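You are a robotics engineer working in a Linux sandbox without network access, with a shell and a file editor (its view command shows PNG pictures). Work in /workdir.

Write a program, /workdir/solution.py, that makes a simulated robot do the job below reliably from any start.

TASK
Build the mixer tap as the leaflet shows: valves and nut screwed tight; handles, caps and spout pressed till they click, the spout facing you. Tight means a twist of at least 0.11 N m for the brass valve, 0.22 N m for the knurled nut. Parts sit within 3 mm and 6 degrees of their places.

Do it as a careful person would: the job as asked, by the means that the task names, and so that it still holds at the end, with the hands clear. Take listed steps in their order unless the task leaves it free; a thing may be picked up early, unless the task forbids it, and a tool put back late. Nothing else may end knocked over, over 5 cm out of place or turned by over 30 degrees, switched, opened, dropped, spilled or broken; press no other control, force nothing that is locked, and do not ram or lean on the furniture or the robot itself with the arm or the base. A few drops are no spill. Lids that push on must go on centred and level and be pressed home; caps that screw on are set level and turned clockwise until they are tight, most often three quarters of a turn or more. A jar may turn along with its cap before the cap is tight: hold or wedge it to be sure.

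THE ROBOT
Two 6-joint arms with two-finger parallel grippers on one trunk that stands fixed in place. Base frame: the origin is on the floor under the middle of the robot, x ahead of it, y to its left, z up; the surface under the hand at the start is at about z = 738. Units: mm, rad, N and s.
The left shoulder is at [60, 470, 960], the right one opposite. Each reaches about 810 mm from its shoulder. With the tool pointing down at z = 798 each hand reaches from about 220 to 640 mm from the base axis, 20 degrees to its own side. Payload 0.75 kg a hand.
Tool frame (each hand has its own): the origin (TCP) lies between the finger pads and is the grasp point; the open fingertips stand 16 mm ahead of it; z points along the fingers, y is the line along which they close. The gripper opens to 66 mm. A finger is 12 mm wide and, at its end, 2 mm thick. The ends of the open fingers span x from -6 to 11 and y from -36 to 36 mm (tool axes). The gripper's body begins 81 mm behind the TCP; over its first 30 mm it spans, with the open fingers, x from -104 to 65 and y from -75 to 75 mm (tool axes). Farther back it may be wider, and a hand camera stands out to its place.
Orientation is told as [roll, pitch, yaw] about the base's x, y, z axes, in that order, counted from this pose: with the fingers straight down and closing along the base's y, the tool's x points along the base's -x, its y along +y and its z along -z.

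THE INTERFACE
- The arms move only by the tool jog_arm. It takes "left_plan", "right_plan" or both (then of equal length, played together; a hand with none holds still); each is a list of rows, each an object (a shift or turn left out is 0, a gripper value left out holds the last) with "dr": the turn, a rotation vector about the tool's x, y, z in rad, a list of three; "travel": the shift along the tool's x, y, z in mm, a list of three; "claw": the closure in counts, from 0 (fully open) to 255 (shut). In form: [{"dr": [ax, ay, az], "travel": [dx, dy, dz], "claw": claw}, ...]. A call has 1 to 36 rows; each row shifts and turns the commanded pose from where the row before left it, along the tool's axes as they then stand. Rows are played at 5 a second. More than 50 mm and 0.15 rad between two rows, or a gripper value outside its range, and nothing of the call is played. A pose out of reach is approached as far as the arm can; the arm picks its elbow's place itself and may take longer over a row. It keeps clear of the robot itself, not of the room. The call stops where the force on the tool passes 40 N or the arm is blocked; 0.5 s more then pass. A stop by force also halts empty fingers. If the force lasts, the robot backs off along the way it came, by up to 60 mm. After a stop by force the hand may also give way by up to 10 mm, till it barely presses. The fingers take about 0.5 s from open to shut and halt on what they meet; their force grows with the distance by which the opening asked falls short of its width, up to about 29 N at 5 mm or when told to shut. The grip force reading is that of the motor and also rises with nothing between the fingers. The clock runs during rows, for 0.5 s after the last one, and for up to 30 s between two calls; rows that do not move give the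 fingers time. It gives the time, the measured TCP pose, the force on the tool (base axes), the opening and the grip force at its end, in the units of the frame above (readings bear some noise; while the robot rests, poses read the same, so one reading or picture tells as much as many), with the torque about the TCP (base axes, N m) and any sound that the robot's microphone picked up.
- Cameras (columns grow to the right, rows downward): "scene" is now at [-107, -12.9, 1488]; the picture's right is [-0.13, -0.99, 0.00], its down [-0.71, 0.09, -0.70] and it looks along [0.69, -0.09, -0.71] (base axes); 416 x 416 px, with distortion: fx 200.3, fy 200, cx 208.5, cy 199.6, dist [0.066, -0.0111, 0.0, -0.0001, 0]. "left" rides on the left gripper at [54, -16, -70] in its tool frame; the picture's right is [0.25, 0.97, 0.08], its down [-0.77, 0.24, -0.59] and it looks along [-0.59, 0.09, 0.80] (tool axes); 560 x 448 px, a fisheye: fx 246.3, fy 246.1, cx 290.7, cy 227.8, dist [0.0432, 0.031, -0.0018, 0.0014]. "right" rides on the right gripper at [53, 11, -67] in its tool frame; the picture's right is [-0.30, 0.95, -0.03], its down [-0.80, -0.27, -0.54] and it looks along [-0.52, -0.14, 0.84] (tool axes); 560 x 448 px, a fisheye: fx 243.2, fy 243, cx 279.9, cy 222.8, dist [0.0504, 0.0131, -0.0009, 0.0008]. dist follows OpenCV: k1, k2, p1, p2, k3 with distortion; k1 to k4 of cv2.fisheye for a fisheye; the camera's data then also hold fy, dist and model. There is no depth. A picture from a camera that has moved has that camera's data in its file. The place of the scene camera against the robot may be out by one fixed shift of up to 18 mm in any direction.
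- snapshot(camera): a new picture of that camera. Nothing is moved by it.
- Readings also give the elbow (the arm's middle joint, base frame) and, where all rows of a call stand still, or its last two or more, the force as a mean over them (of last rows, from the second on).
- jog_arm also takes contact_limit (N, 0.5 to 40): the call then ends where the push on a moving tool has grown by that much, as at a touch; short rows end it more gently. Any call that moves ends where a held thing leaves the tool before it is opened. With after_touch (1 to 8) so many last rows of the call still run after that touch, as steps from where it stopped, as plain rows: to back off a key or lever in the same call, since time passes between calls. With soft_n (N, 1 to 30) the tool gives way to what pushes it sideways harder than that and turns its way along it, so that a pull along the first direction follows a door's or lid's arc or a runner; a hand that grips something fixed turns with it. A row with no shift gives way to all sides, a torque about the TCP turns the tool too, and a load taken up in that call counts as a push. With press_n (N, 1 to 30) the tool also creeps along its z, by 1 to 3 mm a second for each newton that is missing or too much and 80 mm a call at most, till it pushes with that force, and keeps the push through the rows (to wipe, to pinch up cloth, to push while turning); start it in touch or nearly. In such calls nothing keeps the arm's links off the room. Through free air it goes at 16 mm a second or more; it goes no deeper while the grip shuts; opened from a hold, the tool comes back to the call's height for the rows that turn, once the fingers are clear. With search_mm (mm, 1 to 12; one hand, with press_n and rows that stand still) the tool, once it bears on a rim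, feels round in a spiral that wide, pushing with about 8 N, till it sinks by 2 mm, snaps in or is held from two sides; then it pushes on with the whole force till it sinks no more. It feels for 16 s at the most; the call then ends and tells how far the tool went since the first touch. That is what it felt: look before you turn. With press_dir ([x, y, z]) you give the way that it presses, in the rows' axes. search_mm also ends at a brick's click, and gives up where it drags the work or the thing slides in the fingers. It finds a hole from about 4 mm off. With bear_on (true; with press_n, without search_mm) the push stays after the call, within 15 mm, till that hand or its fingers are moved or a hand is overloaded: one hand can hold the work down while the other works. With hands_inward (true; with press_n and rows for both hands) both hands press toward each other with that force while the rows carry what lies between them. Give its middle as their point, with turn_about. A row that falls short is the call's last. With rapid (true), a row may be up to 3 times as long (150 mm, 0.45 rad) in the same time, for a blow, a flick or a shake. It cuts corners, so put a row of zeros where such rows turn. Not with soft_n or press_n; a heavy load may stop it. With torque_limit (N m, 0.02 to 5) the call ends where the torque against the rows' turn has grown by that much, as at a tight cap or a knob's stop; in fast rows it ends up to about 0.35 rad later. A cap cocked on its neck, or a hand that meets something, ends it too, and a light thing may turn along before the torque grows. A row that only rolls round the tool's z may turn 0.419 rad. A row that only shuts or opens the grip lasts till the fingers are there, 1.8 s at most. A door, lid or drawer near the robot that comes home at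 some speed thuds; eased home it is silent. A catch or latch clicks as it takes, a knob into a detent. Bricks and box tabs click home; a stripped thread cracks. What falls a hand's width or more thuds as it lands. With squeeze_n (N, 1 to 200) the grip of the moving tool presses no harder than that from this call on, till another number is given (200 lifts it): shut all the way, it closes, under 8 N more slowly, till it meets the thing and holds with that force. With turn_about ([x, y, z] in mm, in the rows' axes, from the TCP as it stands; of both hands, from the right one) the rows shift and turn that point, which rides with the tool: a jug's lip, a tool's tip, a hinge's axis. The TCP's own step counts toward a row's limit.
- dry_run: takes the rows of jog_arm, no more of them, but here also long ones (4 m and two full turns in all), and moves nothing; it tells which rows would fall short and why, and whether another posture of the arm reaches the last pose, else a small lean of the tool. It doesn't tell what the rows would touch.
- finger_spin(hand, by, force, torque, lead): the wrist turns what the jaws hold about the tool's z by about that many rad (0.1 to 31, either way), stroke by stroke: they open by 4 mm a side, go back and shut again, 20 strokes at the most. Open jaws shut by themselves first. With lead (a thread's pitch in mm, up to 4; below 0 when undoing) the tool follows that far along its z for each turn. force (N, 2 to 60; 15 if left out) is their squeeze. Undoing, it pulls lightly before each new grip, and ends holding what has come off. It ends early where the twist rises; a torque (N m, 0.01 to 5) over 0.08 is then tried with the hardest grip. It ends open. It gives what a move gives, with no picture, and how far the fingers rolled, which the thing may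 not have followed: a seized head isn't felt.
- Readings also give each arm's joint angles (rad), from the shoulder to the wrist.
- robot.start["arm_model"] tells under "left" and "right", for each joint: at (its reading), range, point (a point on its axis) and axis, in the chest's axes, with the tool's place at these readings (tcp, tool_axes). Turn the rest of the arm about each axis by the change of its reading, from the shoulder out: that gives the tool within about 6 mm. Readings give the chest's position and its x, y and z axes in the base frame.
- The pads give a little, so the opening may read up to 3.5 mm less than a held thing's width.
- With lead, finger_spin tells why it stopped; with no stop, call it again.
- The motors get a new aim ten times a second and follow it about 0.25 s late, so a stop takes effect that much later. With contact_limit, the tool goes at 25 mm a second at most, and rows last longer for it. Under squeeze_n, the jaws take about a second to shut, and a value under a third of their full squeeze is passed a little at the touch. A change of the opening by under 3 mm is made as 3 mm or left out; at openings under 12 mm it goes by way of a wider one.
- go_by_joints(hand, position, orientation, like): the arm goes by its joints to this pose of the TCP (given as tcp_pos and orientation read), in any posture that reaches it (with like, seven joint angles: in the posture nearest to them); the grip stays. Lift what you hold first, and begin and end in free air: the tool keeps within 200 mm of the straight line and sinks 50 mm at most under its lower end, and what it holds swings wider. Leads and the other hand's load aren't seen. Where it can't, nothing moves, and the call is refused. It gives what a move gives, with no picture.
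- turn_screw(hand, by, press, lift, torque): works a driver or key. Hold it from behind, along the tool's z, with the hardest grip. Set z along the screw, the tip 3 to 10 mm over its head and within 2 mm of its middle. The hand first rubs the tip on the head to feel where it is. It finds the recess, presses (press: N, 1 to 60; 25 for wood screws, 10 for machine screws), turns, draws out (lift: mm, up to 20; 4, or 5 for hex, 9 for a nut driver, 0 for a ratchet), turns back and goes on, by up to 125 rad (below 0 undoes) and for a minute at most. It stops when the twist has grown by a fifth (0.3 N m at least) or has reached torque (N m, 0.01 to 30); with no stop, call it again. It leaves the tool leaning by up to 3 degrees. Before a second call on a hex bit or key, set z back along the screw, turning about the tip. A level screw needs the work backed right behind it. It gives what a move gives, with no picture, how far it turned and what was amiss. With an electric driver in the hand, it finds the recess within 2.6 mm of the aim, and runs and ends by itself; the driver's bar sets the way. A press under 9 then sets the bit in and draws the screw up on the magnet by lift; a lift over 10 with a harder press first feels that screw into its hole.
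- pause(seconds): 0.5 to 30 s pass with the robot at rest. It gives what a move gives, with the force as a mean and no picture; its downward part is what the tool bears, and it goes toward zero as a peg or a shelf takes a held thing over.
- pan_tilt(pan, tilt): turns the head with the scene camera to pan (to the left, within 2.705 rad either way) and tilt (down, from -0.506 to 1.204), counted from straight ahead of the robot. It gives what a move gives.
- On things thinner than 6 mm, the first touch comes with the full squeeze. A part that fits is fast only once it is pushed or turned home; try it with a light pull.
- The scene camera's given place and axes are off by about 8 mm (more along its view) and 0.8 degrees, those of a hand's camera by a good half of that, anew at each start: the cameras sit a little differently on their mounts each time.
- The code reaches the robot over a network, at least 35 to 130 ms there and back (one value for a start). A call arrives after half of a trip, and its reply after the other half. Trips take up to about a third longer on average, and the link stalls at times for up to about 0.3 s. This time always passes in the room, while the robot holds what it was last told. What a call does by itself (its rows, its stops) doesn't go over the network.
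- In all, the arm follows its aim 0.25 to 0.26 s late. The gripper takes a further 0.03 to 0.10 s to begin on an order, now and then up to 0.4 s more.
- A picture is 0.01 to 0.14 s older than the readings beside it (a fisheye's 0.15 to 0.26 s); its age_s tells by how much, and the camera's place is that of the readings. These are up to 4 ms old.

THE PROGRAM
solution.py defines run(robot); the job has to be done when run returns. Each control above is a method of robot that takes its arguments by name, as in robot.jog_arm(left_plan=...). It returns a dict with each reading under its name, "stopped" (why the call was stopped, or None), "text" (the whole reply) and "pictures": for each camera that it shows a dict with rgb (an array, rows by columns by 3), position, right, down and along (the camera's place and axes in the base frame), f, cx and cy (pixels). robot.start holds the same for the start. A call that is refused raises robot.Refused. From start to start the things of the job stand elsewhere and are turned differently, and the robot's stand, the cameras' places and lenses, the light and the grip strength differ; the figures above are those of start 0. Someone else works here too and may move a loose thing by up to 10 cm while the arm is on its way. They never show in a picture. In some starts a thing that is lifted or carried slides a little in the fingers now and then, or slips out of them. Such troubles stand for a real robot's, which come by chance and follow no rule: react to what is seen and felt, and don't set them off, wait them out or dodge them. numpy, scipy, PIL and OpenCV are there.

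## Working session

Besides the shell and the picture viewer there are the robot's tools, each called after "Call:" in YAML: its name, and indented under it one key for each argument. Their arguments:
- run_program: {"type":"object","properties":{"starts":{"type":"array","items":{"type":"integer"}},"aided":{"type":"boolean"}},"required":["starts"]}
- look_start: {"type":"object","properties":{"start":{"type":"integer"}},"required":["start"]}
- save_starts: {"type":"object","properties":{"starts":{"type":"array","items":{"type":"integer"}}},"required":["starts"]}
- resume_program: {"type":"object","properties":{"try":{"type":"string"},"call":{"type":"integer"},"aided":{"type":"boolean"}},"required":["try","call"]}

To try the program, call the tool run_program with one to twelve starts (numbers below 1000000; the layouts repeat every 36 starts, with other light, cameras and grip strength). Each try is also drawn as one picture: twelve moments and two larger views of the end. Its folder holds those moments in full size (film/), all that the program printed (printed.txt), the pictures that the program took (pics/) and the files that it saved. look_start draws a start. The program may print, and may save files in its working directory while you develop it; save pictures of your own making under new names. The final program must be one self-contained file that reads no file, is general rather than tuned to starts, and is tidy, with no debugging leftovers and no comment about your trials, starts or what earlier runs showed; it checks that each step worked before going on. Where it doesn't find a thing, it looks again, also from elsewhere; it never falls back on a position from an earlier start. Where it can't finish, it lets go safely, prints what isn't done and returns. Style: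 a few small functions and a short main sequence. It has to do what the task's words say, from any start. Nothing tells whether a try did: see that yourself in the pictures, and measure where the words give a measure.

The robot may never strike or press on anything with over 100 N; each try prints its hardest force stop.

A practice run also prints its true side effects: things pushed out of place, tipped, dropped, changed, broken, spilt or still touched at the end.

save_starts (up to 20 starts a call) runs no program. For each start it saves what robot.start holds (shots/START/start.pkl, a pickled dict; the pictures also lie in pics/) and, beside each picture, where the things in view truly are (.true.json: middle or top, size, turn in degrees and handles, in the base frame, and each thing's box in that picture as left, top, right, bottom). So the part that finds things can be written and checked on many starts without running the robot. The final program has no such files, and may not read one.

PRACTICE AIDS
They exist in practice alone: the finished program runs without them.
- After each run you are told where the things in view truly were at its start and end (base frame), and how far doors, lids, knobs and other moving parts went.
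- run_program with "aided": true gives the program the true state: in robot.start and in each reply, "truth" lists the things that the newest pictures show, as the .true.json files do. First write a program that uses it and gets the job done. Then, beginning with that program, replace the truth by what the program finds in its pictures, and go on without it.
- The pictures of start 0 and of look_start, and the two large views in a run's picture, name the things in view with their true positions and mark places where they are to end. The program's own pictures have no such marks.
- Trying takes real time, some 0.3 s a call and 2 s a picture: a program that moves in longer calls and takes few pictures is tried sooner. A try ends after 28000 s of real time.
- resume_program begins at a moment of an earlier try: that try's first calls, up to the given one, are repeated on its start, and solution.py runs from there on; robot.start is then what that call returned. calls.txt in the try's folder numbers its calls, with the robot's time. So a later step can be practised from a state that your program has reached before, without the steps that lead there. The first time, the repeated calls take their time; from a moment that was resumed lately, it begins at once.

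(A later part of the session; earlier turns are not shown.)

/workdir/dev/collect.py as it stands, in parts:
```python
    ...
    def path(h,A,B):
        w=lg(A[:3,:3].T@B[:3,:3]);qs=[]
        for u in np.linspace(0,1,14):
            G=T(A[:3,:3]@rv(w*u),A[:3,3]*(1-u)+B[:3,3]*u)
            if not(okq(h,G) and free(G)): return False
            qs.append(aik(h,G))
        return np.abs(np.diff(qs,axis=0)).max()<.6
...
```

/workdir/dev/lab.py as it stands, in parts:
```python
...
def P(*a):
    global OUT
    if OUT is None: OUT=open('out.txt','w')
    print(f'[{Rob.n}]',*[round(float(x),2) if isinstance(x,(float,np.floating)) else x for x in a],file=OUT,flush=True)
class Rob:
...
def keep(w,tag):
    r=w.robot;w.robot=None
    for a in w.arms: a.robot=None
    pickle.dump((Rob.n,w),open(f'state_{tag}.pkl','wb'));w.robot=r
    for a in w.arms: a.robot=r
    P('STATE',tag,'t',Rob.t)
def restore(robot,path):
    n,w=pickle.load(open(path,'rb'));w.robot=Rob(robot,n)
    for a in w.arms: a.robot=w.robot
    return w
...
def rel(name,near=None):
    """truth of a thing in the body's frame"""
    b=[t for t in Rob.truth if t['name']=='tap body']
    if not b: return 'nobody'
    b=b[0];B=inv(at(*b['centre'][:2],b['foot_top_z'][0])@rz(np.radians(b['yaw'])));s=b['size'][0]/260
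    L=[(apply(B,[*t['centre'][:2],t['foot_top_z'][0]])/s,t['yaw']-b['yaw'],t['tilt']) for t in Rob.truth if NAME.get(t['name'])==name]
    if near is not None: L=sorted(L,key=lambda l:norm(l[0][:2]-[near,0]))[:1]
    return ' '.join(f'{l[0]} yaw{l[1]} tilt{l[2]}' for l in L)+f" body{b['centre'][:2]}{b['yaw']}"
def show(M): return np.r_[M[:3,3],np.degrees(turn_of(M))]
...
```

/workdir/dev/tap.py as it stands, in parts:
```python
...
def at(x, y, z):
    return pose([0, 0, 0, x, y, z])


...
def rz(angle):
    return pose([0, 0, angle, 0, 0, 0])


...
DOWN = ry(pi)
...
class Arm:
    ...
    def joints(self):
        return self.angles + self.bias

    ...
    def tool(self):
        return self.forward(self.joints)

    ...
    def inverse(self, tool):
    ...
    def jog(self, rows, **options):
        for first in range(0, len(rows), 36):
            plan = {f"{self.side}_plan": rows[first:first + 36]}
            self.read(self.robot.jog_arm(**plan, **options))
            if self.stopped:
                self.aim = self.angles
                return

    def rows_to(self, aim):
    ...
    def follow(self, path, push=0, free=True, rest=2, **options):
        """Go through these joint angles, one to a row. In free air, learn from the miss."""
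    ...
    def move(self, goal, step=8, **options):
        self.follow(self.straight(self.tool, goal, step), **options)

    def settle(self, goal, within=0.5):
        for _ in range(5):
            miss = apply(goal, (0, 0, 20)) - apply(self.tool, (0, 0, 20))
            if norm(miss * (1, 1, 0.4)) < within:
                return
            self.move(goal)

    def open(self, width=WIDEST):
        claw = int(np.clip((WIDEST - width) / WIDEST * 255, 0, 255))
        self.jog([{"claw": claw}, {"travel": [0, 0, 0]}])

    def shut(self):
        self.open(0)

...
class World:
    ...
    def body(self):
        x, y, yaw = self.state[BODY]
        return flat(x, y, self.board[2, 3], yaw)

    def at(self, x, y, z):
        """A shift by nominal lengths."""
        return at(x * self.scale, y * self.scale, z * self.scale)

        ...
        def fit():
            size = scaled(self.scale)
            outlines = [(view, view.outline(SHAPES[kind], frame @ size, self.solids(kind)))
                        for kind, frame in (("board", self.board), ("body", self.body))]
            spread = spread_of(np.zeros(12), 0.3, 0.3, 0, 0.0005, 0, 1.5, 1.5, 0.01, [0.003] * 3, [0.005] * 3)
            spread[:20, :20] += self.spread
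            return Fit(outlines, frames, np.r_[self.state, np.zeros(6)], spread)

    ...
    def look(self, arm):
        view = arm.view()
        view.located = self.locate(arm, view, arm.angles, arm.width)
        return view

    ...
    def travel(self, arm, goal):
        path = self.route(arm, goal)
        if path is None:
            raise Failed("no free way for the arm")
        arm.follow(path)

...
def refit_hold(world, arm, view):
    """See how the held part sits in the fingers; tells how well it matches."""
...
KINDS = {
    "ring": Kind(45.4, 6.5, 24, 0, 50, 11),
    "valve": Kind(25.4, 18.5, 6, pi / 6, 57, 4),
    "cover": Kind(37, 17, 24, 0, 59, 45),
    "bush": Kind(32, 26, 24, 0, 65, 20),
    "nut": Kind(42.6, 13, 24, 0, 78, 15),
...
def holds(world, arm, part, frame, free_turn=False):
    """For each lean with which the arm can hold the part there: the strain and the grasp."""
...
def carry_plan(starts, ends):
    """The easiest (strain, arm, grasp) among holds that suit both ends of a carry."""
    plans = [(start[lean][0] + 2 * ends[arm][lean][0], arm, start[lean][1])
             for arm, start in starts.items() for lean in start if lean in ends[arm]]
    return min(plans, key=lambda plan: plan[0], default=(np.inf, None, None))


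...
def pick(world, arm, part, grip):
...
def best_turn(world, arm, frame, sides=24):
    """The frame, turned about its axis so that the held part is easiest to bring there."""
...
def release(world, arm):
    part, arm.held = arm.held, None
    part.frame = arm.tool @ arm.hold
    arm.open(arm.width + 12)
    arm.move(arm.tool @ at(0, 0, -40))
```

View /workdir/start0/pics/000_scene.png

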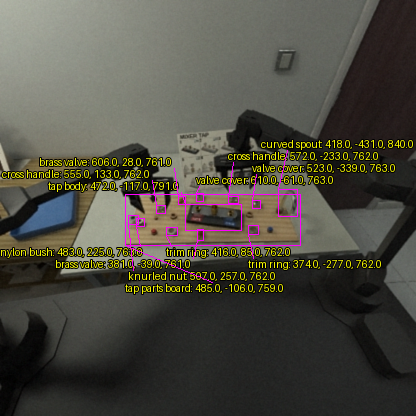

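View /workdir/runs/009_start25/film.png

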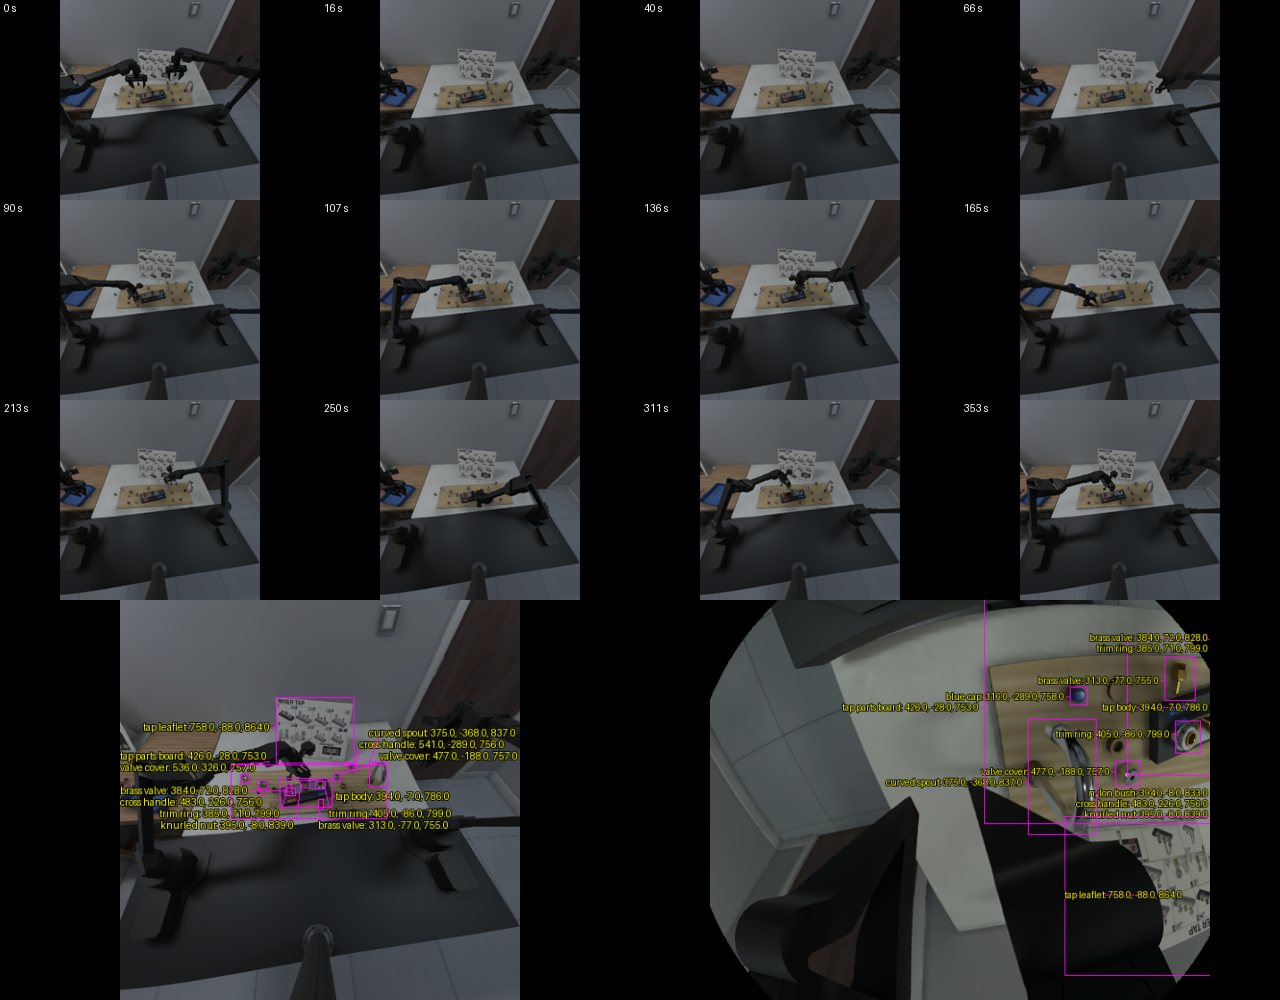

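View /workdir/tmp/lay0.png

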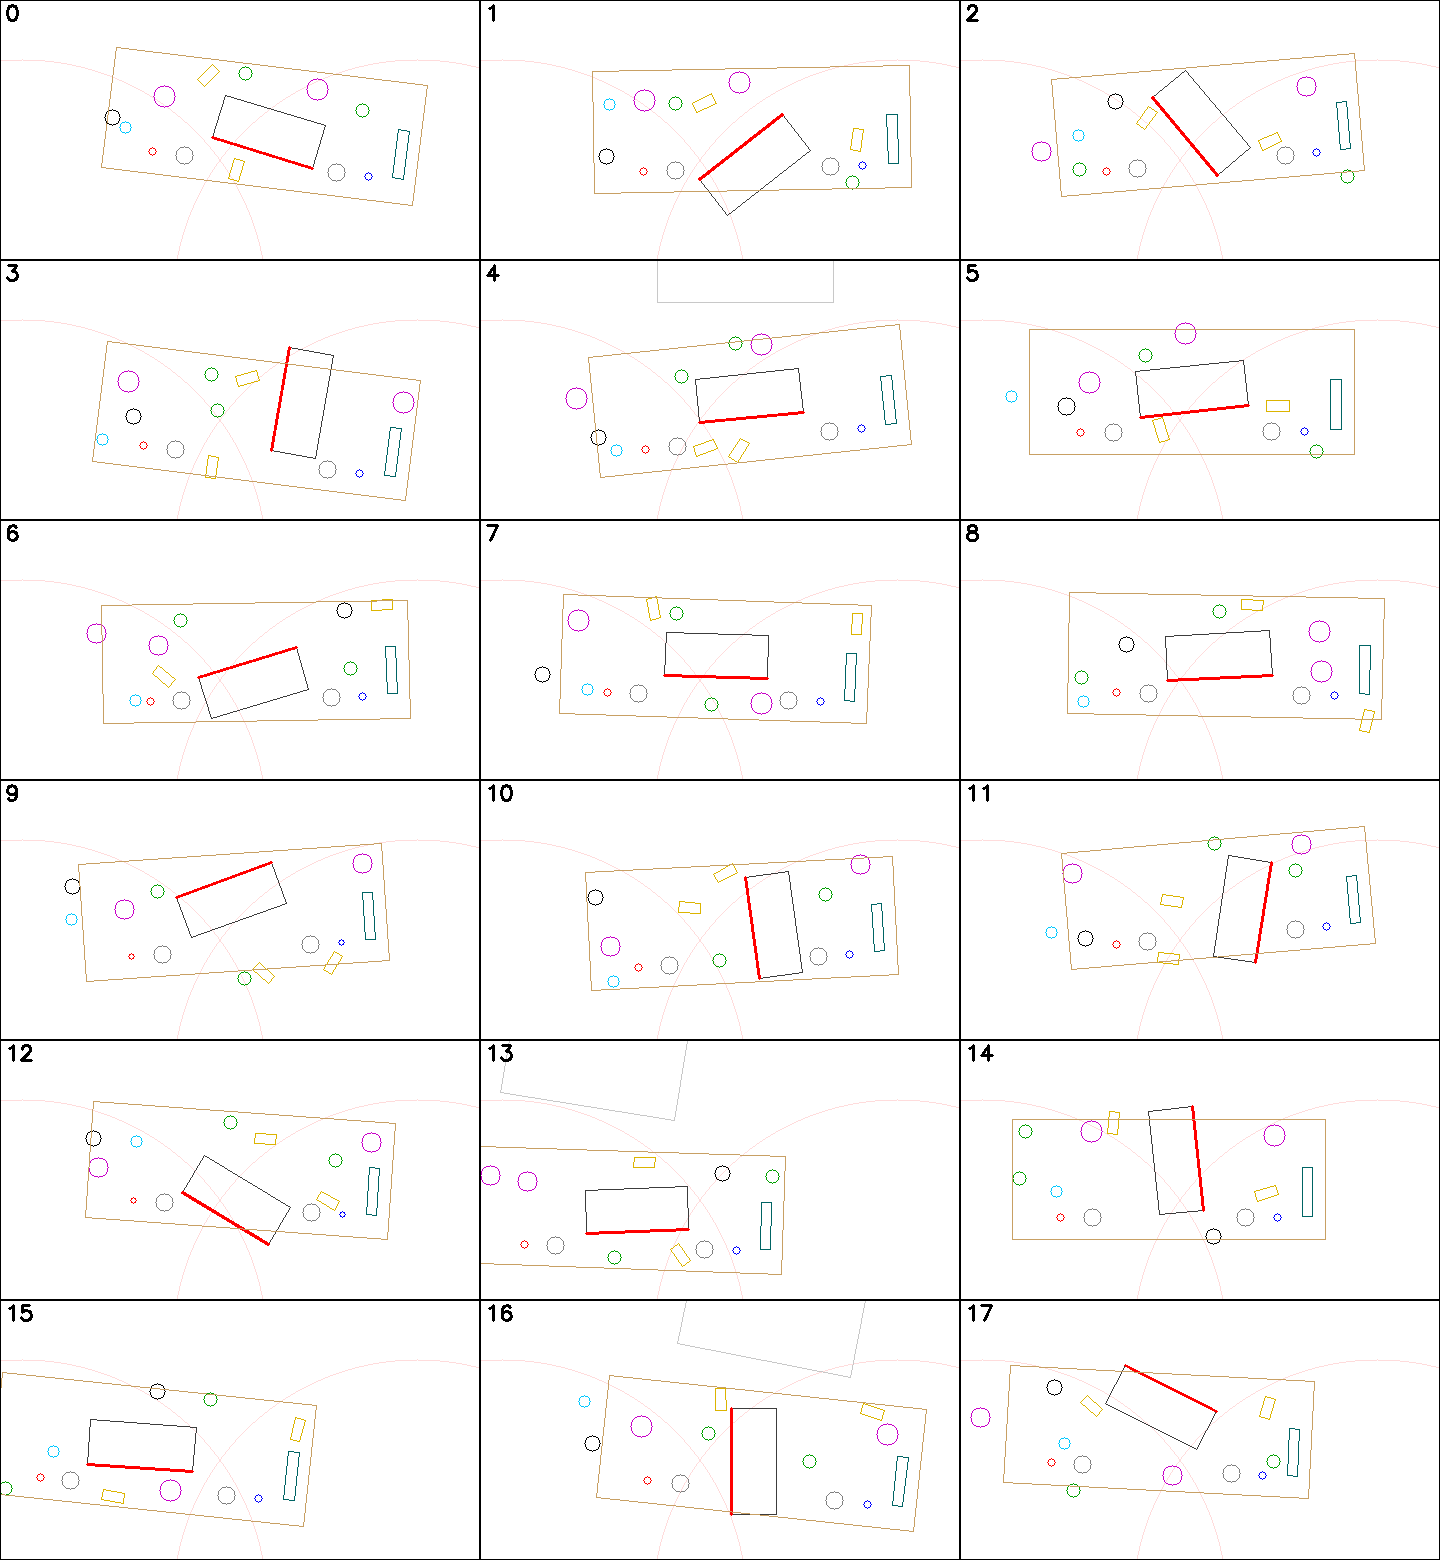

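View /workdir/tmp/lay1.png

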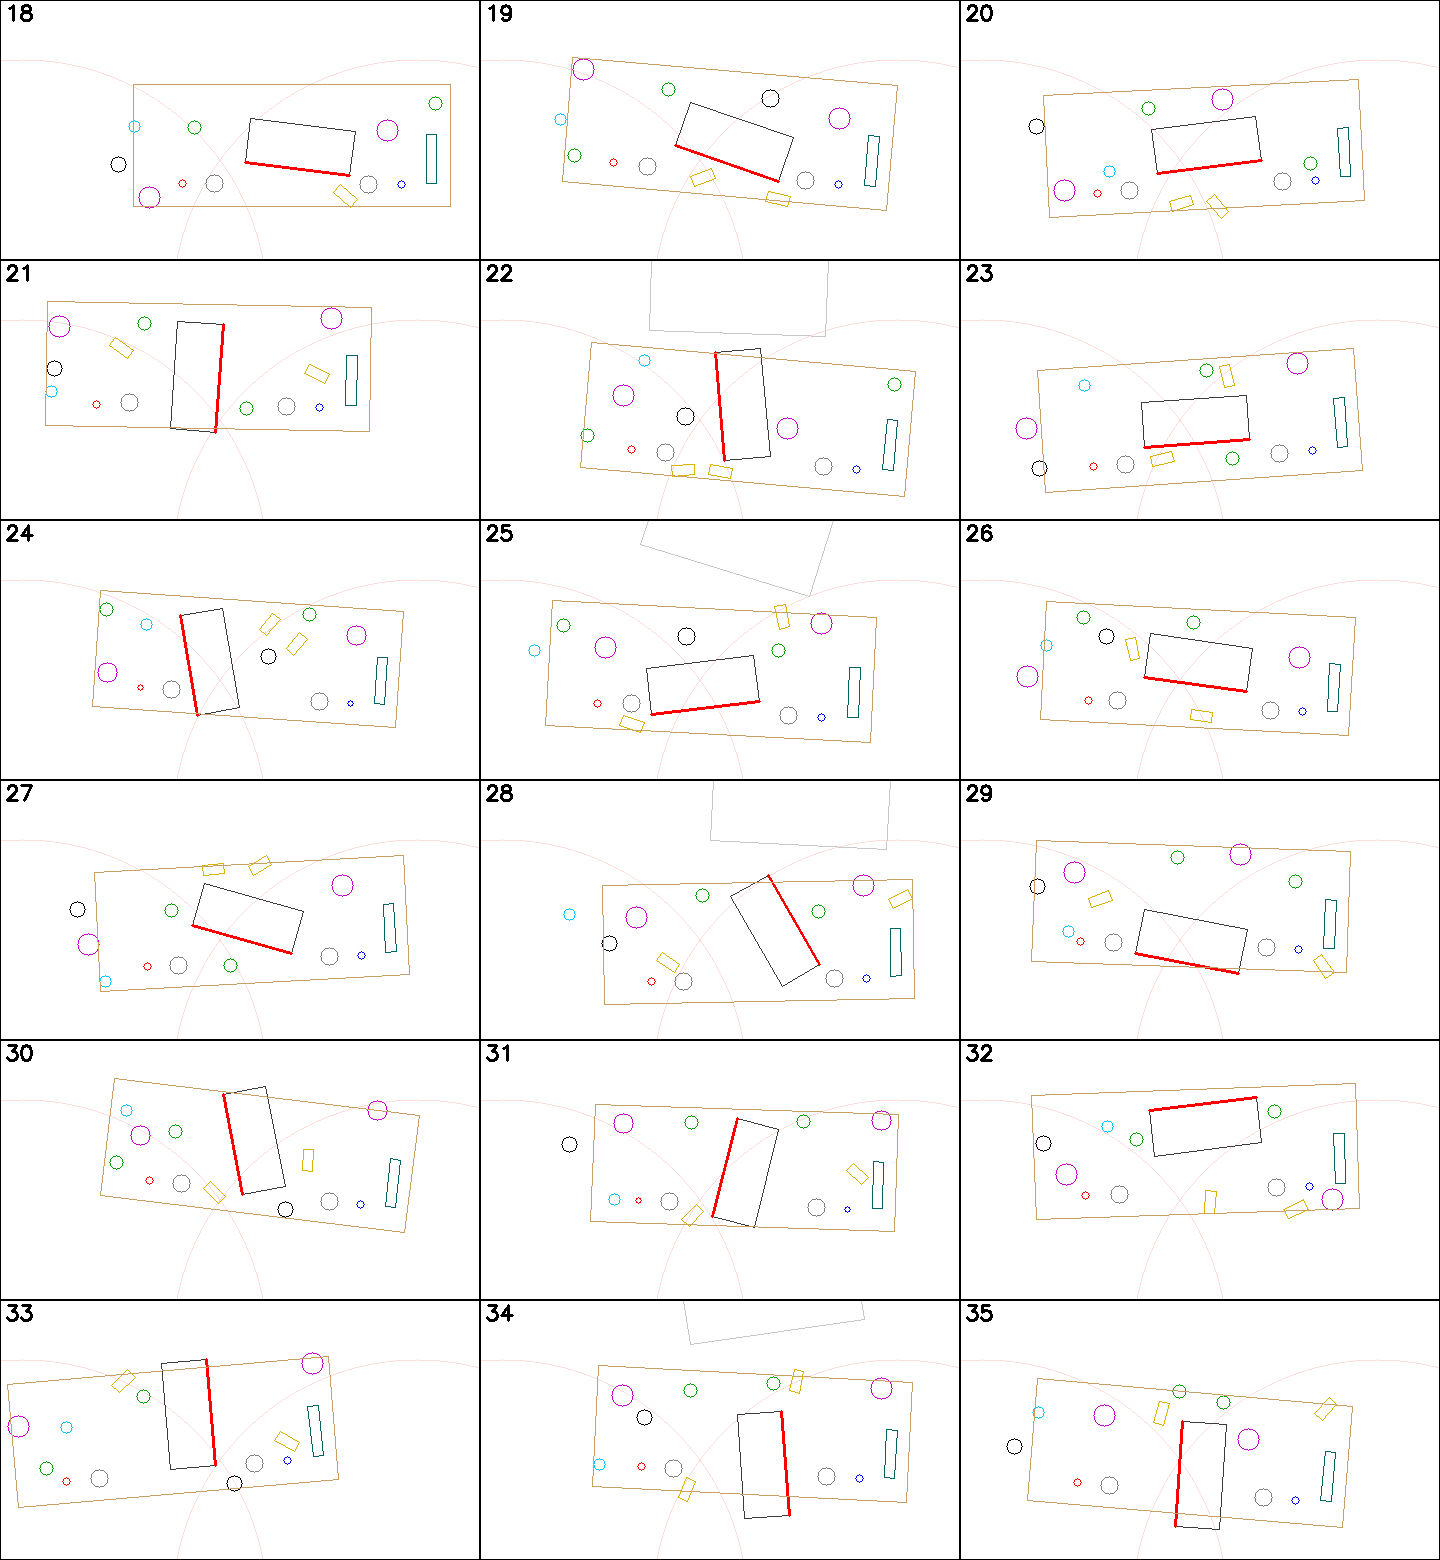

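```bash
cd /workdir && cat runs/009_start25/solution.py; cat runs/009_start25/out.txt | head -80; cat runs/011_start25/solution.py; ls pics | head; cat shots/0/pics/000_scene.true.json | head -c 3500
```

```text
import sys;sys.path.insert(0,'/workdir/dev')
from lab import *
def put(w,kind,x):
    K=KINDS[kind];seat=w.at(x,0,K.level);plans=[]
    for p in w.parts:
        if p.kind==kind and p.seat is None:
            plans.append((*carry_plan({a:holds(w,a,p,p.frame) for a in w.arms},{a:holds(w,a,p,w.body@seat@at(0,0,3),kind!='spout') for a in w.arms}),p))
    c,arm,grip,part=min(plans,key=lambda p:p[0]);P('==',kind,x,c,arm and arm.side)
    if arm is None: return
    P('lean',np.degrees(np.arccos(-grip[2,2])));pick(w,arm,part,grip);P('width',arm.width,K.width*w.scale,'hold',show(grip@arm.hold))
    seat=seat@best_turn(w,arm,w.body@seat@at(0,0,3),1 if kind=='spout' else 24)
    goal=lambda h:w.body@seat@at(0,0,h)@inv(arm.hold)
    err=lambda:show(inv(w.body@seat)@arm.tool@arm.hold)
    w.travel(arm,goal(K.entry+18))
    for h in (K.entry+6,K.entry+2):
        v=w.look(arm);P('look',v.fit.support,'hold',refit_hold(w,arm,v),show(grip@arm.hold),'err',err(),rel(kind,x));arm.move(goal(h));P('moved',err());arm.settle(goal(h));P('settled',err())
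    arm.move(goal(0),3,free=False);P('down',err(),arm.force,rel(kind,x))
    for f in (6,15,28) if kind in('handle','cap','spout') else (6,):
        arm.follow([arm.joints]*3,push=np.linspace(f/2,f,3),free=False);P('push',f,err(),arm.force,rel(kind,x))
    w.look(arm);keep(w,f'{kind}{x}in')
    arm.follow([arm.joints],free=False);release(w,arm);w.look(arm);P('released',rel(kind,x));part.seat=seat;part.frame=w.body@seat;keep(w,f'{kind}{x}')
def run(robot):
    w=begin(robot)
    for kind,x in(('ring',-80),('ring',80),('valve',-80),('valve',80),('bush',0),('nut',0)):
        try: put(w,kind,x)
        except Failed as e: P('FAILED',e);return
[1]    >> jog_arm stopped in row 1 (left hand): the force on the tool changed by as much as was asked; the commanded pose now lies on the row's line, as far along as the tool got
[8] mount 0.93
[9]    >> jog_arm stopped in row 2 (right hand): the force on the tool changed by as much as was asked; the commanded pose now lies on the row's line, as far along as the tool got
[16] mount 0.83
[17] overview True [419.2 -25.6 747.3  -1.6   1.  389.6  -3.2   4.8]
[43] survey 12 [np.float64(0.6), np.float64(0.63), np.float64(0.61), np.float64(0.61), np.float64(0.65), np.float64(0.69), np.float64(0.59), np.float64(0.67), np.float64(0.59), np.float64(0.61), np.float64(0.61), np.float64(0.65)] [426.1 -24.2 742.   -1.6   1.  393.   -0.5   4.9]
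[43] STATE survey t 69.1
[43] == ring -80 0.0 left
[43] lean 0.0
[57] width 44.4 45.27 hold [-0.1 -0.  -0.5 -0.  -0.1 -0.1]
[59] look 0.7 hold 0.69 [ 0.9  0.   0.8 -0.3  0.2 -0.1] err [ 2.8 -0.9 27.6 -0.5 -0.2 -0.3] [-82.2  -0.1  72.6] yaw211.0 tilt1 body[393.0, -7.0]-83.0
[60] moved [-2.3 -0.  18.6 -0.2  0.2  0. ]
[63] settled [-0.3 -0.2 15.6 -0.1  0.1 -0.1]
[64] look 0.67 hold 0.72 [ 1.   0.   1.1 -0.8 -0.3 -0.1] err [-0.1 -0.2 15.6 -0.5 -0.4 -0. ] [-79.1   0.6  60.5] yaw211.0 tilt1 body[393.0, -7.0]-83.0
[65] moved [ 0.   1.  11.5 -0.   0.   0. ]
[67] settled [-0.1  0.3 11.2  0.1 -0.3 -0.1]
[68] down [-0.4 -0.1  4.9  0.   0.2 -0.1] [-3.3  2.8 15.9] [-79.1   0.6  50.4] yaw211.0 tilt0 body[393.0, -7.0]-83.0
[69] push 6 [-0.3  0.   4.9  0.1  0.3 -0.1] [ 2.2 -4.3 16.4] [-79.1   0.6  50.4] yaw211.0 tilt0 body[393.0, -7.0]-83.0
[70] STATE ring-80in t 104.8
[74] released [-79.1   0.6  50.4] yaw211.0 tilt0 body[393.0, -7.0]-83.0
[74] STATE ring-80 t 109.5
[74] == ring 80 0.0 right
[74] lean 0.0
[87] width 43.2 45.2 hold [-0.1  0.2  1.3  0.1 -0.2  0.6]
[89] look 0.63 hold 0.62 [ 0.2 -0.2  1.6 -0.3 -0.6  0.6] err [-2.1 -1.9 27.7 -0.8 -0.5  0.7] [78.1 -0.5 71.6] yaw1.0 tilt2 body[393.0, -7.0]-83.0
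[90] moved [-1.6  1.1 19.2  0.2 -0.  -0.1]
[95] settled [ 0.4 -0.7 15.7 -0.1 -0.1  0.1]
[96] look 0.63 hold 0.6 [ 0.3 -0.3  1.7 -0.6 -0.9  0.6] err [ 0.7 -0.5 15.5 -0.3 -0.4  0. ] [81.4  1.2 60.5] yaw0.0 tilt1 body[393.0, -7.0]-83.0
[97] moved [-0.2 -0.  11.8 -0.1  0.   0.2]
[97] settled [-0.2 -0.  11.8 -0.1  0.   0.2]
[98] down [0.  0.4 5.4 0.2 0.1 0.4] [-2.5 -0.5 14.5] [80.4  1.3 50.4] yaw0.0 tilt0 body[393.0, -7.0]-83.0
[99] push 6 [0.1 0.4 5.4 0.4 0.1 0.3] [-1.5 -0.3 13.3] [80.4  1.3 50.4] yaw0.0 tilt0 body[393.0, -7.0]-83.0
[100] STATE ring80in t 146.9
[104] released [80.4  1.3 50.4] yaw0.0 tilt0 body[393.0, -7.0]-83.0
[104] STATE ring80 t 151.3
[104] == valve -80 14.79 left
[104] lean 60.0
[116] width 23.7 25.29 hold [-0.  -0.   0.   0.1  0.1 -0.1]
[118] look 0.61 hold 0.41 [-0.2  1.3  0.5  0.6 -0.2 -0.1] err [ 7.1  0.7 30.5 -0.2 -1.5  0.4] [-75.5   5.2  76.6] yaw29.0 tilt1 body[393.0, -7.0]-83.0
[119] moved [ 4.  -0.7 19.8 -0.6 -0.9  0.4]
[123] settled [-0.2 -0.3 16.3 -0.2  0.2  0.1]
[124] look 0.61 hold 0.43 [-0.   1.2  0.5  0.5 -0.9 -0.3] err [ 0.1 -0.4 16.6 -0.4 -0.4 -0. ] [-80.1   0.7  62.5] yaw29.0 tilt1 body[393.0, -7.0]-83.0
[125] moved [-1.   0.3 15.2 -0.  -0.1 -0.1]
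[130] settled [ 0.2 -0.8 11.1  0.  -0.2  0.3]
[131] down [ 0.5 -0.9 11.  -0.5 -0.4 -0.1] [-15.    9.1  13.3] [-80.2  -0.3  57.4] yaw27.0 tilt0 body[393.0, -7.0]-83.0
[132] push 6 [ 0.5 -1.  11.  -0.6 -0.3 -0.1] [-6.3  5.6 12.5] [-80.2  -0.3  57.4] yaw27.0 tilt0 body[393.0, -7.0]-83.0
[133] STATE valve-80in t 196.5
[137] released [-80.2  -0.3  57.4] yaw27.0 tilt0 body[393.0, -7.0]-83.0
[137] STATE valve-80 t 201.2
[137] == valve 80 15.55 right
[137] lean 60.0
[154] width 24.0 25.28 hold [ 0.  -0.6  0.1 -0.  -0.   0.1]
[156] look 0.67 hold 0.39 [-0.1  0.8  1.3 -0.8  0.6  0.3] err [ 1.9  2.5 31.5 -1.4  0.4  0.7] [76.9 -2.3 77.6] yaw166.0 tilt1 body[393.0, -7.0]-83.0
[157] moved [ 1.3 -0.3 16.1 -0.3 -0.2  0.2]
[158] settled [ 0.2  0.1 17.7 -0.3 -0.1  0.1]
[159] look 0.65 hold 0.41 [-0.4  1.2  2.1 -0.9  0.6  0.4] err [ 0.1 -0.2 18.4 -0.4 -0.1  0.4] [79.2  0.4 64.5] yaw165.0 tilt2 body[393.0, -7.0]-83.0
[160] moved [-0.6 -0.6 14.7 -0.2 -0.3 -0.3]
[165] settled [-0.8 -1.1 14.2 -0.1 -0.  -0.2]
[166] down [ 3.1 -1.2  7.  -0.7 -0.5 -0.1] [-3.4 -7.6 12.5] [ 65.3 -38.5  69.5] yaw152.0 tilt112 body[394.0, -7.0]-83.0
[167] push 6 [ 3.3 -1.5  6.9 -0.8 -0.6  0. ] [-1.5 -2.6 15.4] [ 65.3 -38.5  69.5] yaw152.0 tilt112 body[394.0, -7.0]-83.0
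[168] STATE valve80in t 250.2
[172] released [ 60.1 -89.6  -6. ] yaw162.0 tilt90 body[394.0, -7.0]-83.0
[172] STATE valve80 t 254.8
[172] == bush 0 1.22 left
[172] lean 0.0
[185] width 29.7 31.83 hold [ 0.1 -0.1 -0.3  0.1  0.   0. ]
[187] look 0.7 hold 0.58 [-0.6  0.9  2.3  0.  -0.1  0. ] err [ 4.5  0.8 47.4  0.  -1.4  1.3] [ -0.5   4.1 111.9] yaw77.0 tilt1 body[394.0, -7.0]-83.0
[188] moved [ 1.9  1.1 25.8  0.4 -0.4  0.4]
[193] settled [ 0.1  0.8 25.6  0.1  0.   0.4]
[194] look 0.66 hold 0.62 [-0.7  0.9  2.7 -0.2 -0.2  0. ] err [-0.1  1.  25.5 -0.1 -0.1  0.5] [-1.   0.1 90.7] yaw76.0 tilt1 body[394.0, -7.0]-83.0
[195] moved [ 0.3  0.4 22.7  0.2  0.2 -0. ]
[199] settled [-0.3 -0.1 22.4 -0.   0.   0. ]
[200] down [ 0.4 -0.7 11.  -0.4 -0.4  0. ] [ 2.6 -2.1 17.4] [-0.   0.  76.6] yaw75.0 tilt1 body[394.0, -7.0]-83.0
[201] push 6 [ 0.2 -0.5 10.9 -0.3 -0.5  0.1] [-5.2  5.8 11.1] [-0.   0.  76.6] yaw75.0 tilt1 body[394.0, -7.0]-83.0
[202] STATE bush0in t 301.7
[206] released [-0.   0.  76.6] yaw75.0 tilt0 body[394.0, -7.0]-83.0
[206] STATE bush0 t 306.1
[206] == nut 0 1.23 left
[206] lean 15.0
[221] width 40.5 42.36 hold [-0.1  0.   0.4 -0.1 -0.4  0. ]
import sys;sys.path.insert(0,'/workdir/dev')
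from lab import *
def run(robot):
    w=restore(robot,'/workdir/runs/009_start25/state_valve-80.pkl');arm=w.arms[0]
    part=[p for p in w.parts if p.kind=='valve' and p.seat is not None][0];part.seat[2,3]=57*w.scale;part.frame=w.body@part.seat
    arm.open();G=w.body@w.at(-80,0,57+19)@rz(-yaw_of(w.body)-.8)@DOWN@at(0,0,-11)
    w.travel(arm,G@at(0,0,-50));w.look(arm);P(refit(w,part,[w.look(arm)],2),show(inv(w.body)@part.frame),rel('valve',-80));z=57;yaw=yaw_of(inv(w.body)@part.frame)
    for k in range(7):
        goal=lambda a:w.body@w.at(-80,0,z+19)@rz(a)@DOWN@at(0,0,-11)
        a=min((yaw+i*pi/3 for i in range(6)),key=lambda a:abs(arm.inverse(goal(a))[5]+2.35))
        w.travel(arm,goal(a)@at(0,0,-22));w.look(arm);G=goal(a);arm.settle(G@at(0,0,-20),1);arm.open(32);arm.move(G@at(0,0,-2),5);arm.settle(G);P('at',show(inv(G)@arm.tool),arm.joints,arm.twist);keep(w,f'spin{k}')
        arm.shut();q=arm.joints;q5=q[5]
        for j in range(4):
            arm.follow([q+np.r_[0,0,0,0,0,.14*(9*j+i+1)] for i in range(9)],push=3,free=False,torque_limit=.08);P('turn',show(inv(G)@arm.tool),arm.width,arm.twist,arm.force,rel('valve',-80))
            if arm.stopped: break
        if arm.stopped:
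            keep(w,'tight')
            for j in range(24):
                arm.jog([{'dr':[0,0,.05]}]);P('more',round(arm.joints[5],3),arm.width,arm.twist,arm.force,rel('valve',-80))
            w.look(arm);return
        yaw=a-(arm.joints[5]-q5);z+=(arm.tool-G)[2,3];arm.follow([arm.joints],free=False);arm.open();arm.move(arm.tool@at(0,0,-22))
{"time_s": 0.0, "things": [{"name": "tap body", "centre": [472.0, -117.0, 791.0], "size": [249.0, 105.0, 81.0], "yaw": -107.0, "tilt": 0, "foot_top_z": [750.0, 831.0], "box": [185, 204, 241, 230]}, {"name": "trim ring", "centre": [416.0, 85.0, 762.0], "size": [44.0, 44.0, 9.0], "yaw": -97.0, "tilt": 0, "foot_top_z": [758.0, 766.0], "box": [166, 227, 177, 235]}, {"name": "valve cover", "centre": [610.0, -61.0, 763.0], "size": [36.0, 36.0, 27.0], "yaw": 89.0, "tilt": 0, "foot_top_z": [750.0, 777.0], "box": [196, 193, 203, 201]}, {"name": "trim ring", "centre": [374.0, -277.0, 762.0], "size": [44.0, 44.0, 9.0], "yaw": -97.0, "tilt": 0, "foot_top_z": [758.0, 766.0], "box": [248, 225, 258, 234]}, {"name": "valve cover", "centre": [523.0, -339.0, 763.0], "size": [36.0, 36.0, 27.0], "yaw": -20.0, "tilt": 0, "foot_top_z": [750.0, 777.0], "box": [252, 200, 260, 208]}, {"name": "nylon bush", "centre": [483.0, 225.0, 763.0], "size": [31.0, 31.0, 27.0], "yaw": -135.0, "tilt": 0, "foot_top_z": [750.0, 777.0], "box": [136, 218, 144, 226]}, {"name": "brass valve", "centre": [381.0, -39.0, 761.0], "size": [24.0, 21.0, 52.0], "yaw": -107.0, "tilt": 90, "foot_top_z": [750.0, 771.0], "box": [197, 229, 203, 240]}, {"name": "cross handle", "centre": [555.0, 133.0, 762.0], "size": [54.0, 54.0, 24.0], "yaw": -59.0, "tilt": 0, "foot_top_z": [750.0, 774.0], "box": [156, 205, 165, 213]}, {"name": "red cap", "centre": [425.0, 161.0, 764.0], "size": [20.0, 20.0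, 14.0], "yaw": -97.0, "tilt": 0, "foot_top_z": [757.0, 772.0]}, {"name": "brass valve", "centre": [606.0, 28.0, 761.0], "size": [24.0, 21.0, 52.0], "yaw": 46.0, "tilt": 90, "foot_top_z": [750.0, 771.0], "box": [178, 196, 185, 204]}, {"name": "cross handle", "centre": [572.0, -233.0, 762.0], "size": [54.0, 54.0, 24.0], "yaw": 132.0, "tilt": 0, "foot_top_z": [750.0, 774.0], "box": [228, 196, 238, 203]}, {"name": "blue cap", "centre": [365.0, -353.0, 764.0], "size": [20.0, 20.0, 14.0], "yaw": -97.0, "tilt": 0, "foot_top_z": [757.0, 772.0]}, {"name": "knurled nut", "centre": [507.0, 257.0, 762.0], "size": [41.0, 41.0, 23.0], "yaw": 158.0, "tilt": 0, "foot_top_z": [750.0, 773.0], "box": [128, 215, 138, 224]}, {"name": "curved spout", "centre": [418.0, -431.0, 840.0], "size": [25.0, 115.0, 179.0], "yaw": -97.0, "tilt": 3, "foot_top_z": [748.0, 932.0], "box": [278, 189, 297, 216]}, {"name": "tap parts board", "centre": [485.0, -106.0, 759.0], "size": [747.0, 287.0, 40.0], "yaw": -97.0, "tilt": 0, "foot_top_z": [738.0, 779.0], "box": [125, 194, 300, 245]}]}
```

```bash
cd /workdir && cat > solution.py <<'EOF'
import sys;sys.path.insert(0,'/workdir/dev')
from lab import *
def tb():
    return [(t['name'][4:9],t['centre'],t['yaw'],t['tilt'],t['foot_top_z'][0]) for t in Rob.truth if t['name'] in('tap body','tap parts board')]
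def run(robot):
    w=restore(robot,'/workdir/runs/009_start25/state_survey.pkl');arm=w.arms[0]
    g=lambda x:w.body@w.at(x,0,28)@DOWN@at(-2,0,-16)
    w.travel(arm,g(-80)@at(0,0,-70));w.look(arm);G=g(-80);arm.move(G@at(0,0,-28));arm.settle(G@at(0,0,-28),1);arm.move(G);P('free',arm.force);arm.shut();P(arm.width,tb())
    for d in (2,4,6,8,10,12,14,16,12,10,8):
        arm.move(at(0,0,d)@G,5,free=False);P(d,show(inv(G)@arm.tool),arm.width,arm.twist,arm.force,tb())
    piv=w.body@w.at(130,0,0)
    for a in (.05,.1,.15,.2,.1,0):
        H=at(0,0,10)@piv@rz(-a)@inv(piv)@G;arm.move(H,5,free=False);P(a,show(inv(H)@arm.tool),arm.width,arm.twist,arm.force,tb())
    arm.move(G,free=False);arm.open();arm.move(arm.tool@at(0,0,-70));w.look(arm);P(arm.force,tb())
EOF
```

```text
(no output)
```

Call:
resume_program:
  try: "009_start25"
  call: 43
  aided: true

```text
start 25: the program ran to its end; ended at 115 s after 29 calls; force stops 0; side effects: none; picture: runs/013_start25/film.png
truly, at the start (base frame, mm): tap body middle [393.0, -7.0, 786.0], turned -83.0 degrees; trim ring middle [349.0, 163.0, 756.0], turned 130.0 degrees; valve cover middle [535.0, 326.0, 757.0], turned -127.0 degrees; trim ring middle [320.0, -210.0, 756.0], turned -93.0 degrees; valve cover middle [476.0, -188.0, 757.0], turned 169.0 degrees; nylon bush middle [476.0, 394.0, 746.0], turned 31.0 degrees; brass valve middle [300.0, 162.0, 754.0], turned 160.0 degrees; cross handle middle [482.0, 226.0, 756.0], turned 163.0 degrees; red cap middle [348.0, 245.0, 758.0], turned -93.0 degrees; brass valve middle [555.0, -196.0, 755.0], turned -78.0 degrees; cross handle middle [540.0, -289.0, 756.0], turned -142.0 degrees; blue cap middle [316.0, -289.0, 758.0], turned -93.0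 degrees; knurled nut middle [508.0, 32.0, 756.0], turned -36.0 degrees; curved spout middle [375.0, -367.0, 837.0], turned -93.0 degrees; tap parts board middle [426.0, -27.0, 753.0], turned -93.0 degrees; tap leaflet middle [758.0, -88.0, 864.0], turned -107.0 degrees
truly, at the end (base frame, mm): tap body middle [398.0, 1.0, 786.0], turned -84.0 degrees; trim ring middle [352.0, 163.0, 756.0], turned 130.0 degrees; valve cover middle [538.0, 325.0, 757.0], turned -127.0 degrees; trim ring middle [322.0, -210.0, 756.0], turned -94.0 degrees; valve cover middle [478.0, -189.0, 757.0], turned 169.0 degrees; nylon bush middle [476.0, 394.0, 746.0], turned 31.0 degrees; brass valve middle [303.0, 162.0, 754.0], turned 160.0 degrees; cross handle middle [485.0, 225.0, 756.0], turned 163.0 degrees; red cap middle [351.0, 245.0, 758.0], turned -94.0 degrees; brass valve middle [556.0, -197.0, 755.0], turned -78.0 degrees; cross handle middle [542.0, -290.0, 756.0], turned -143.0 degrees; blue cap middle [317.0, -289.0, 758.0], turned -94.0 degrees; knurled nut middle [511.0, 32.0, 756.0], turned -37.0 degrees; curved spout middle [376.0, -368.0, 837.0], turned -94.0 degrees; tap parts board middle [428.0, -28.0, 753.0], turned -94.0 degrees; tap leaflet middle [758.0, -88.0, 864.0], turned -107.0 degrees
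```

```bash
cd /workdir && cat $(ls -d runs/* | tail -1)/out.txt
```

```text
[50] free [ 1.9 -2.5  1.7]
[51] 53.4 [('body', [393.0, -7.0, 786.0], -83.0, 0, 744.0), ('parts', [426.0, -27.0, 753.0], -93.0, 0, 732.0)]
[52] 2 [-0.6 -0.9 -1.8 -0.  -0.4 -0. ] 53.4 -0.02 [-5.   4.3  6.8] [('body', [393.0, -7.0, 786.0], -83.0, 0, 744.0), ('parts', [426.0, -28.0, 753.0], -93.0, 0, 732.0)]
[53] 4 [-0.5 -1.  -2.   0.1 -0.1 -0. ] 53.4 -0.09 [-4.4  1.4 -9.3] [('body', [393.0, -7.0, 786.0], -83.0, 0, 744.0), ('parts', [426.0, -27.0, 753.0], -93.0, 0, 732.0)]
[54] 6 [ 0.2 -1.2 -2.9  0.2  0.3 -0.1] 53.4 -0.08 [  0.   -3.9 -16.7] [('body', [393.0, -6.0, 786.0], -83.0, 0, 744.0), ('parts', [426.0, -27.0, 753.0], -93.0, 0, 732.0)]
[55] 8 [ 0.2 -1.2 -2.9  0.2  0.3 -0.1] 53.4 0.12 [  1.3  -3.4 -16.5] [('body', [393.0, -6.0, 786.0], -83.0, 0, 744.0), ('parts', [426.0, -27.0, 753.0], -93.0, 0, 732.0)]
[56] 10 [ 0.3 -1.1 -3.   0.2  0.3 -0.1] 53.4 0.03 [  0.9  -4.8 -18.1] [('body', [393.0, -6.0, 786.0], -83.0, 0, 744.0), ('parts', [426.0, -27.0, 753.0], -93.0, 0, 732.0)]
[57] 12 [ 0.3 -1.1 -3.   0.2  0.3 -0.1] 53.4 0.1 [  3.   -5.6 -18.1] [('body', [393.0, -6.0, 786.0], -83.0, 0, 744.0), ('parts', [426.0, -27.0, 753.0], -93.0, 0, 732.0)]
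[58] 14 [ 0.3 -1.3 -3.   0.2  0.3 -0.1] 53.4 0.07 [  1.7  -4.8 -19.2] [('body', [393.0, -6.0, 786.0], -83.0, 0, 744.0), ('parts', [426.0, -27.0, 753.0], -93.0, 0, 732.0)]
[59] 16 [ 1.5 -2.1 -2.3  0.4  0.6 -0.1] 53.4 0.13 [  2.9  -5.3 -18.8] [('body', [392.0, -5.0, 786.0], -82.0, 0, 744.0), ('parts', [426.0, -27.0, 753.0], -93.0, 0, 732.0)]
[60] 12 [ 1.8 -2.2 -2.2  0.4  0.6 -0.1] 53.4 0.07 [ -0.2  -1.4 -15.3] [('body', [392.0, -5.0, 786.0], -82.0, 0, 744.0), ('parts', [426.0, -27.0, 753.0], -93.0, 0, 732.0)]
[61] 10 [ 1.8 -2.2 -2.1  0.4  0.6 -0.1] 53.4 0.08 [ -1.8   0.2 -15.6] [('body', [392.0, -5.0, 786.0], -82.0, 0, 744.0), ('parts', [426.0, -27.0, 753.0], -93.0, 0, 732.0)]
[62] 8 [ 1.8 -2.2 -2.1  0.4  0.6 -0.1] 53.4 0.1 [ -2.9   1.5 -14.3] [('body', [392.0, -5.0, 786.0], -82.0, 0, 744.0), ('parts', [426.0, -27.0, 753.0], -93.0, 0, 732.0)]
[63] 0.05 [ 2.3 -9.4  8.1  1.   1.3 -1.6] 53.4 0.48 [-10.8   7.2  -3.7] [('body', [393.0, -4.0, 786.0], -83.0, 0, 744.0), ('parts', [426.0, -27.0, 753.0], -93.0, 0, 732.0)]
[64] 0.1 [  1.4 -12.7   8.9   1.6   1.3  -1.6] 53.7 0.51 [-14.3   9.8   0.3] [('body', [398.0, -3.0, 786.0], -85.0, 0, 744.0), ('parts', [427.0, -28.0, 753.0], -94.0, 0, 732.0)]
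[65] 0.15 [  0.9 -12.4   9.2   1.7   1.3  -1. ] 53.7 0.32 [-16.   12.6   0.1] [('body', [405.0, -3.0, 786.0], -88.0, 0, 744.0), ('parts', [428.0, -28.0, 753.0], -94.0, 0, 732.0)]
[66] 0.2 [  1.  -11.1   9.6   1.8   1.3  -0.5] 54.0 0.17 [-17.3  12.8  -1.6] [('body', [412.0, -2.0, 786.0], -91.0, 0, 744.0), ('parts', [430.0, -28.0, 753.0], -94.0, 0, 732.0)]
[67] 0.1 [3.2 3.1 8.7 0.  0.4 1.1] 53.4 -0.39 [ 9.  -5.1 -8.3] [('body', [408.0, -1.0, 786.0], -90.0, 0, 744.0), ('parts', [429.0, -28.0, 753.0], -94.0, 0, 732.0)]
[68] 0 [ 5.9  7.8  9.  -0.2  0.7  1.3] 53.4 -0.61 [11.5 -5.2 -7.8] [('body', [398.0, 1.0, 786.0], -85.0, 0, 744.0), ('parts', [428.0, -28.0, 753.0], -94.0, 0, 732.0)]
[72] [-0.2  2.  -3.9] [('body', [398.0, 1.0, 786.0], -84.0, 0, 744.0), ('parts', [428.0, -28.0, 753.0], -94.0, 0, 732.0)]
```

```bash
cd /workdir
cat > solution.py <<'EOF'
import sys;sys.path.insert(0,'/workdir/dev')
from lab import *
def put(w,kind,x):
    K=KINDS[kind];seat=w.at(x,0,K.level);plans=[]
    for p in w.parts:
        if p.kind==kind and p.seat is None and (kind!='cap' or ('red' in p.name)==(x<0)):
            plans.append((*carry_plan({a:holds(w,a,p,p.frame) for a in w.arms},{a:holds(w,a,p,w.body@seat@at(0,0,3),kind not in('spout','handle')) for a in w.arms}),p))
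    c,arm,grip,part=min(plans,key=lambda p:p[0]);P('==',kind,x,c,arm and arm.side)
    if arm is None: return
    P('lean',np.degrees(np.arccos(-grip[2,2])));pick(w,arm,part,grip);P('width',arm.width,K.width*w.scale,'hold',show(grip@arm.hold))
    seat=seat@best_turn(w,arm,w.body@seat@at(0,0,3),{'spout':1,'handle':4}.get(kind,24))
    goal=lambda h,dx=0,dy=0:w.body@seat@at(dx,dy,h)@inv(arm.hold)
    err=lambda:show(inv(w.body@seat)@arm.tool@arm.hold)
    w.travel(arm,goal(K.entry+30))
    for h in (K.entry+8,K.entry+3):
        v=w.look(arm);P('look',v.fit.support,'hold',refit_hold(w,arm,v),show(grip@arm.hold),'err',err(),rel(kind,x));arm.settle(goal(h));P('settled',err())
    keep(w,f'{kind}{x}over')
    for k in range(3):
        arm.follow([arm.inverse(goal(K.entry+1-1.2*u,1.2*np.cos(2*pi*u),1.2*np.sin(2*pi*u))) for u in k+np.arange(8)/8],free=False,rest=0);P('helix',err(),arm.force,rel(kind,x))
    for h in (max(K.entry-7,0),0):
        arm.move(goal(h),3,free=False);P('down',h,err(),arm.force,rel(kind,x))
    for f in (4,8,12,16,20) if kind in('handle','cap','spout') else (3,):
        arm.follow([arm.joints]*2,push=f,free=False);P('push',f,err(),arm.force,rel(kind,x))
        if 'click' in arm.text: break
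    w.look(arm);keep(w,f'{kind}{x}in')
    arm.follow([arm.joints],free=False);release(w,arm);w.look(arm);P('released',rel(kind,x));part.seat=seat;part.frame=w.body@seat;keep(w,f'{kind}{x}')
    return arm,part
def vertical(w,arm,x,z,q5=0):
    G=w.body@w.at(x,0,z)@DOWN@at(0,0,-11);return G@rz(q5-arm.inverse(G)[5])
def press(w,arm,kind,x,top,opening):
    G=vertical(w,arm,x,top)@at(-3.5,0,-5);w.travel(arm,G@at(0,0,-30));arm.open(opening);w.look(arm);G=vertical(w,arm,x,top)@at(-3.5,0,-5);arm.settle(G@at(0,0,-16));arm.move(G@at(0,0,-8),3,free=False);P('touch',show(inv(G)@arm.tool),arm.force,rel(kind,x))
    for f in (0,4,8,12,16,20):
        arm.follow([arm.inverse(G)]*2,push=f,free=False);P('press',f,show(inv(G)@arm.tool),arm.force,rel(kind,x))
        if 'click' in arm.text or arm.stopped: break
    arm.move(G@at(0,0,-30));arm.open();w.look(arm);keep(w,f'{kind}{x}pressed')
def screw(w,arm,kind,x,z,T):
    w.travel(arm,vertical(w,arm,x,z+40,-2.5));w.look(arm);arm.open();arm.settle(vertical(w,arm,x,z+20,-2.5),1)
    for k in range(8):
        G=vertical(w,arm,x,z-1.5*k,-2.5);arm.move(G,40 if k else 5);arm.settle(G);arm.shut();q=arm.joints
        arm.follow([q+np.r_[0,0,0,0,0,.14*(i+1)] for i in range(36)],push=3,free=False,rest=0,torque_limit=.12);P('turn',arm.joints[5]-q[5],show(inv(G)@arm.tool),arm.width,arm.twist,arm.force,rel(kind,x))
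        if arm.stopped:
            for j in range(12):
                arm.jog(arm.rows_to(arm.aim+np.r_[0,0,0,0,0,.04]));P('more',round(arm.joints[5],3),arm.width,arm.twist,arm.force,rel(kind,x))
                if arm.twist>T: break
        t=arm.twist;arm.follow([arm.joints],free=False);arm.open()
        if t>T: break
    arm.move(arm.tool@at(0,0,-40));w.look(arm);keep(w,f'{kind}{x}tight')
def run(robot):
    w=restore(robot,'/workdir/runs/011_start25/state_tight.pkl');arm=w.arms[0]
    for j in range(4): arm.jog(arm.rows_to(arm.aim+np.r_[0,0,0,0,0,.035]));P(arm.twist)
    arm.follow([arm.joints],free=False);arm.open();arm.move(arm.tool@at(0,0,-50))
    for p in w.parts:
        if p.kind=='valve' and p.seat is not None: p.seat[2,3]=51*w.scale
    w.look(arm);KINDS['cover'].entry=21
    put(w,'cover',-80);put(w,'bush',0);press(w,arm,'bush',0,93,24);put(w,'nut',0);screw(w,arm,'nut',0,78+13,.4);put(w,'handle',-80);put(w,'cap',-80);put(w,'spout',0)
EOF
grep STATE runs/011_start25/out.txt
```

```text
[152] STATE spin0 t 224.8
[173] STATE spin1 t 265.6
[196] STATE spin2 t 312.6
[212] STATE spin3 t 346.7
[232] STATE spin4 t 384.8
[235] STATE tight t 390.4
```

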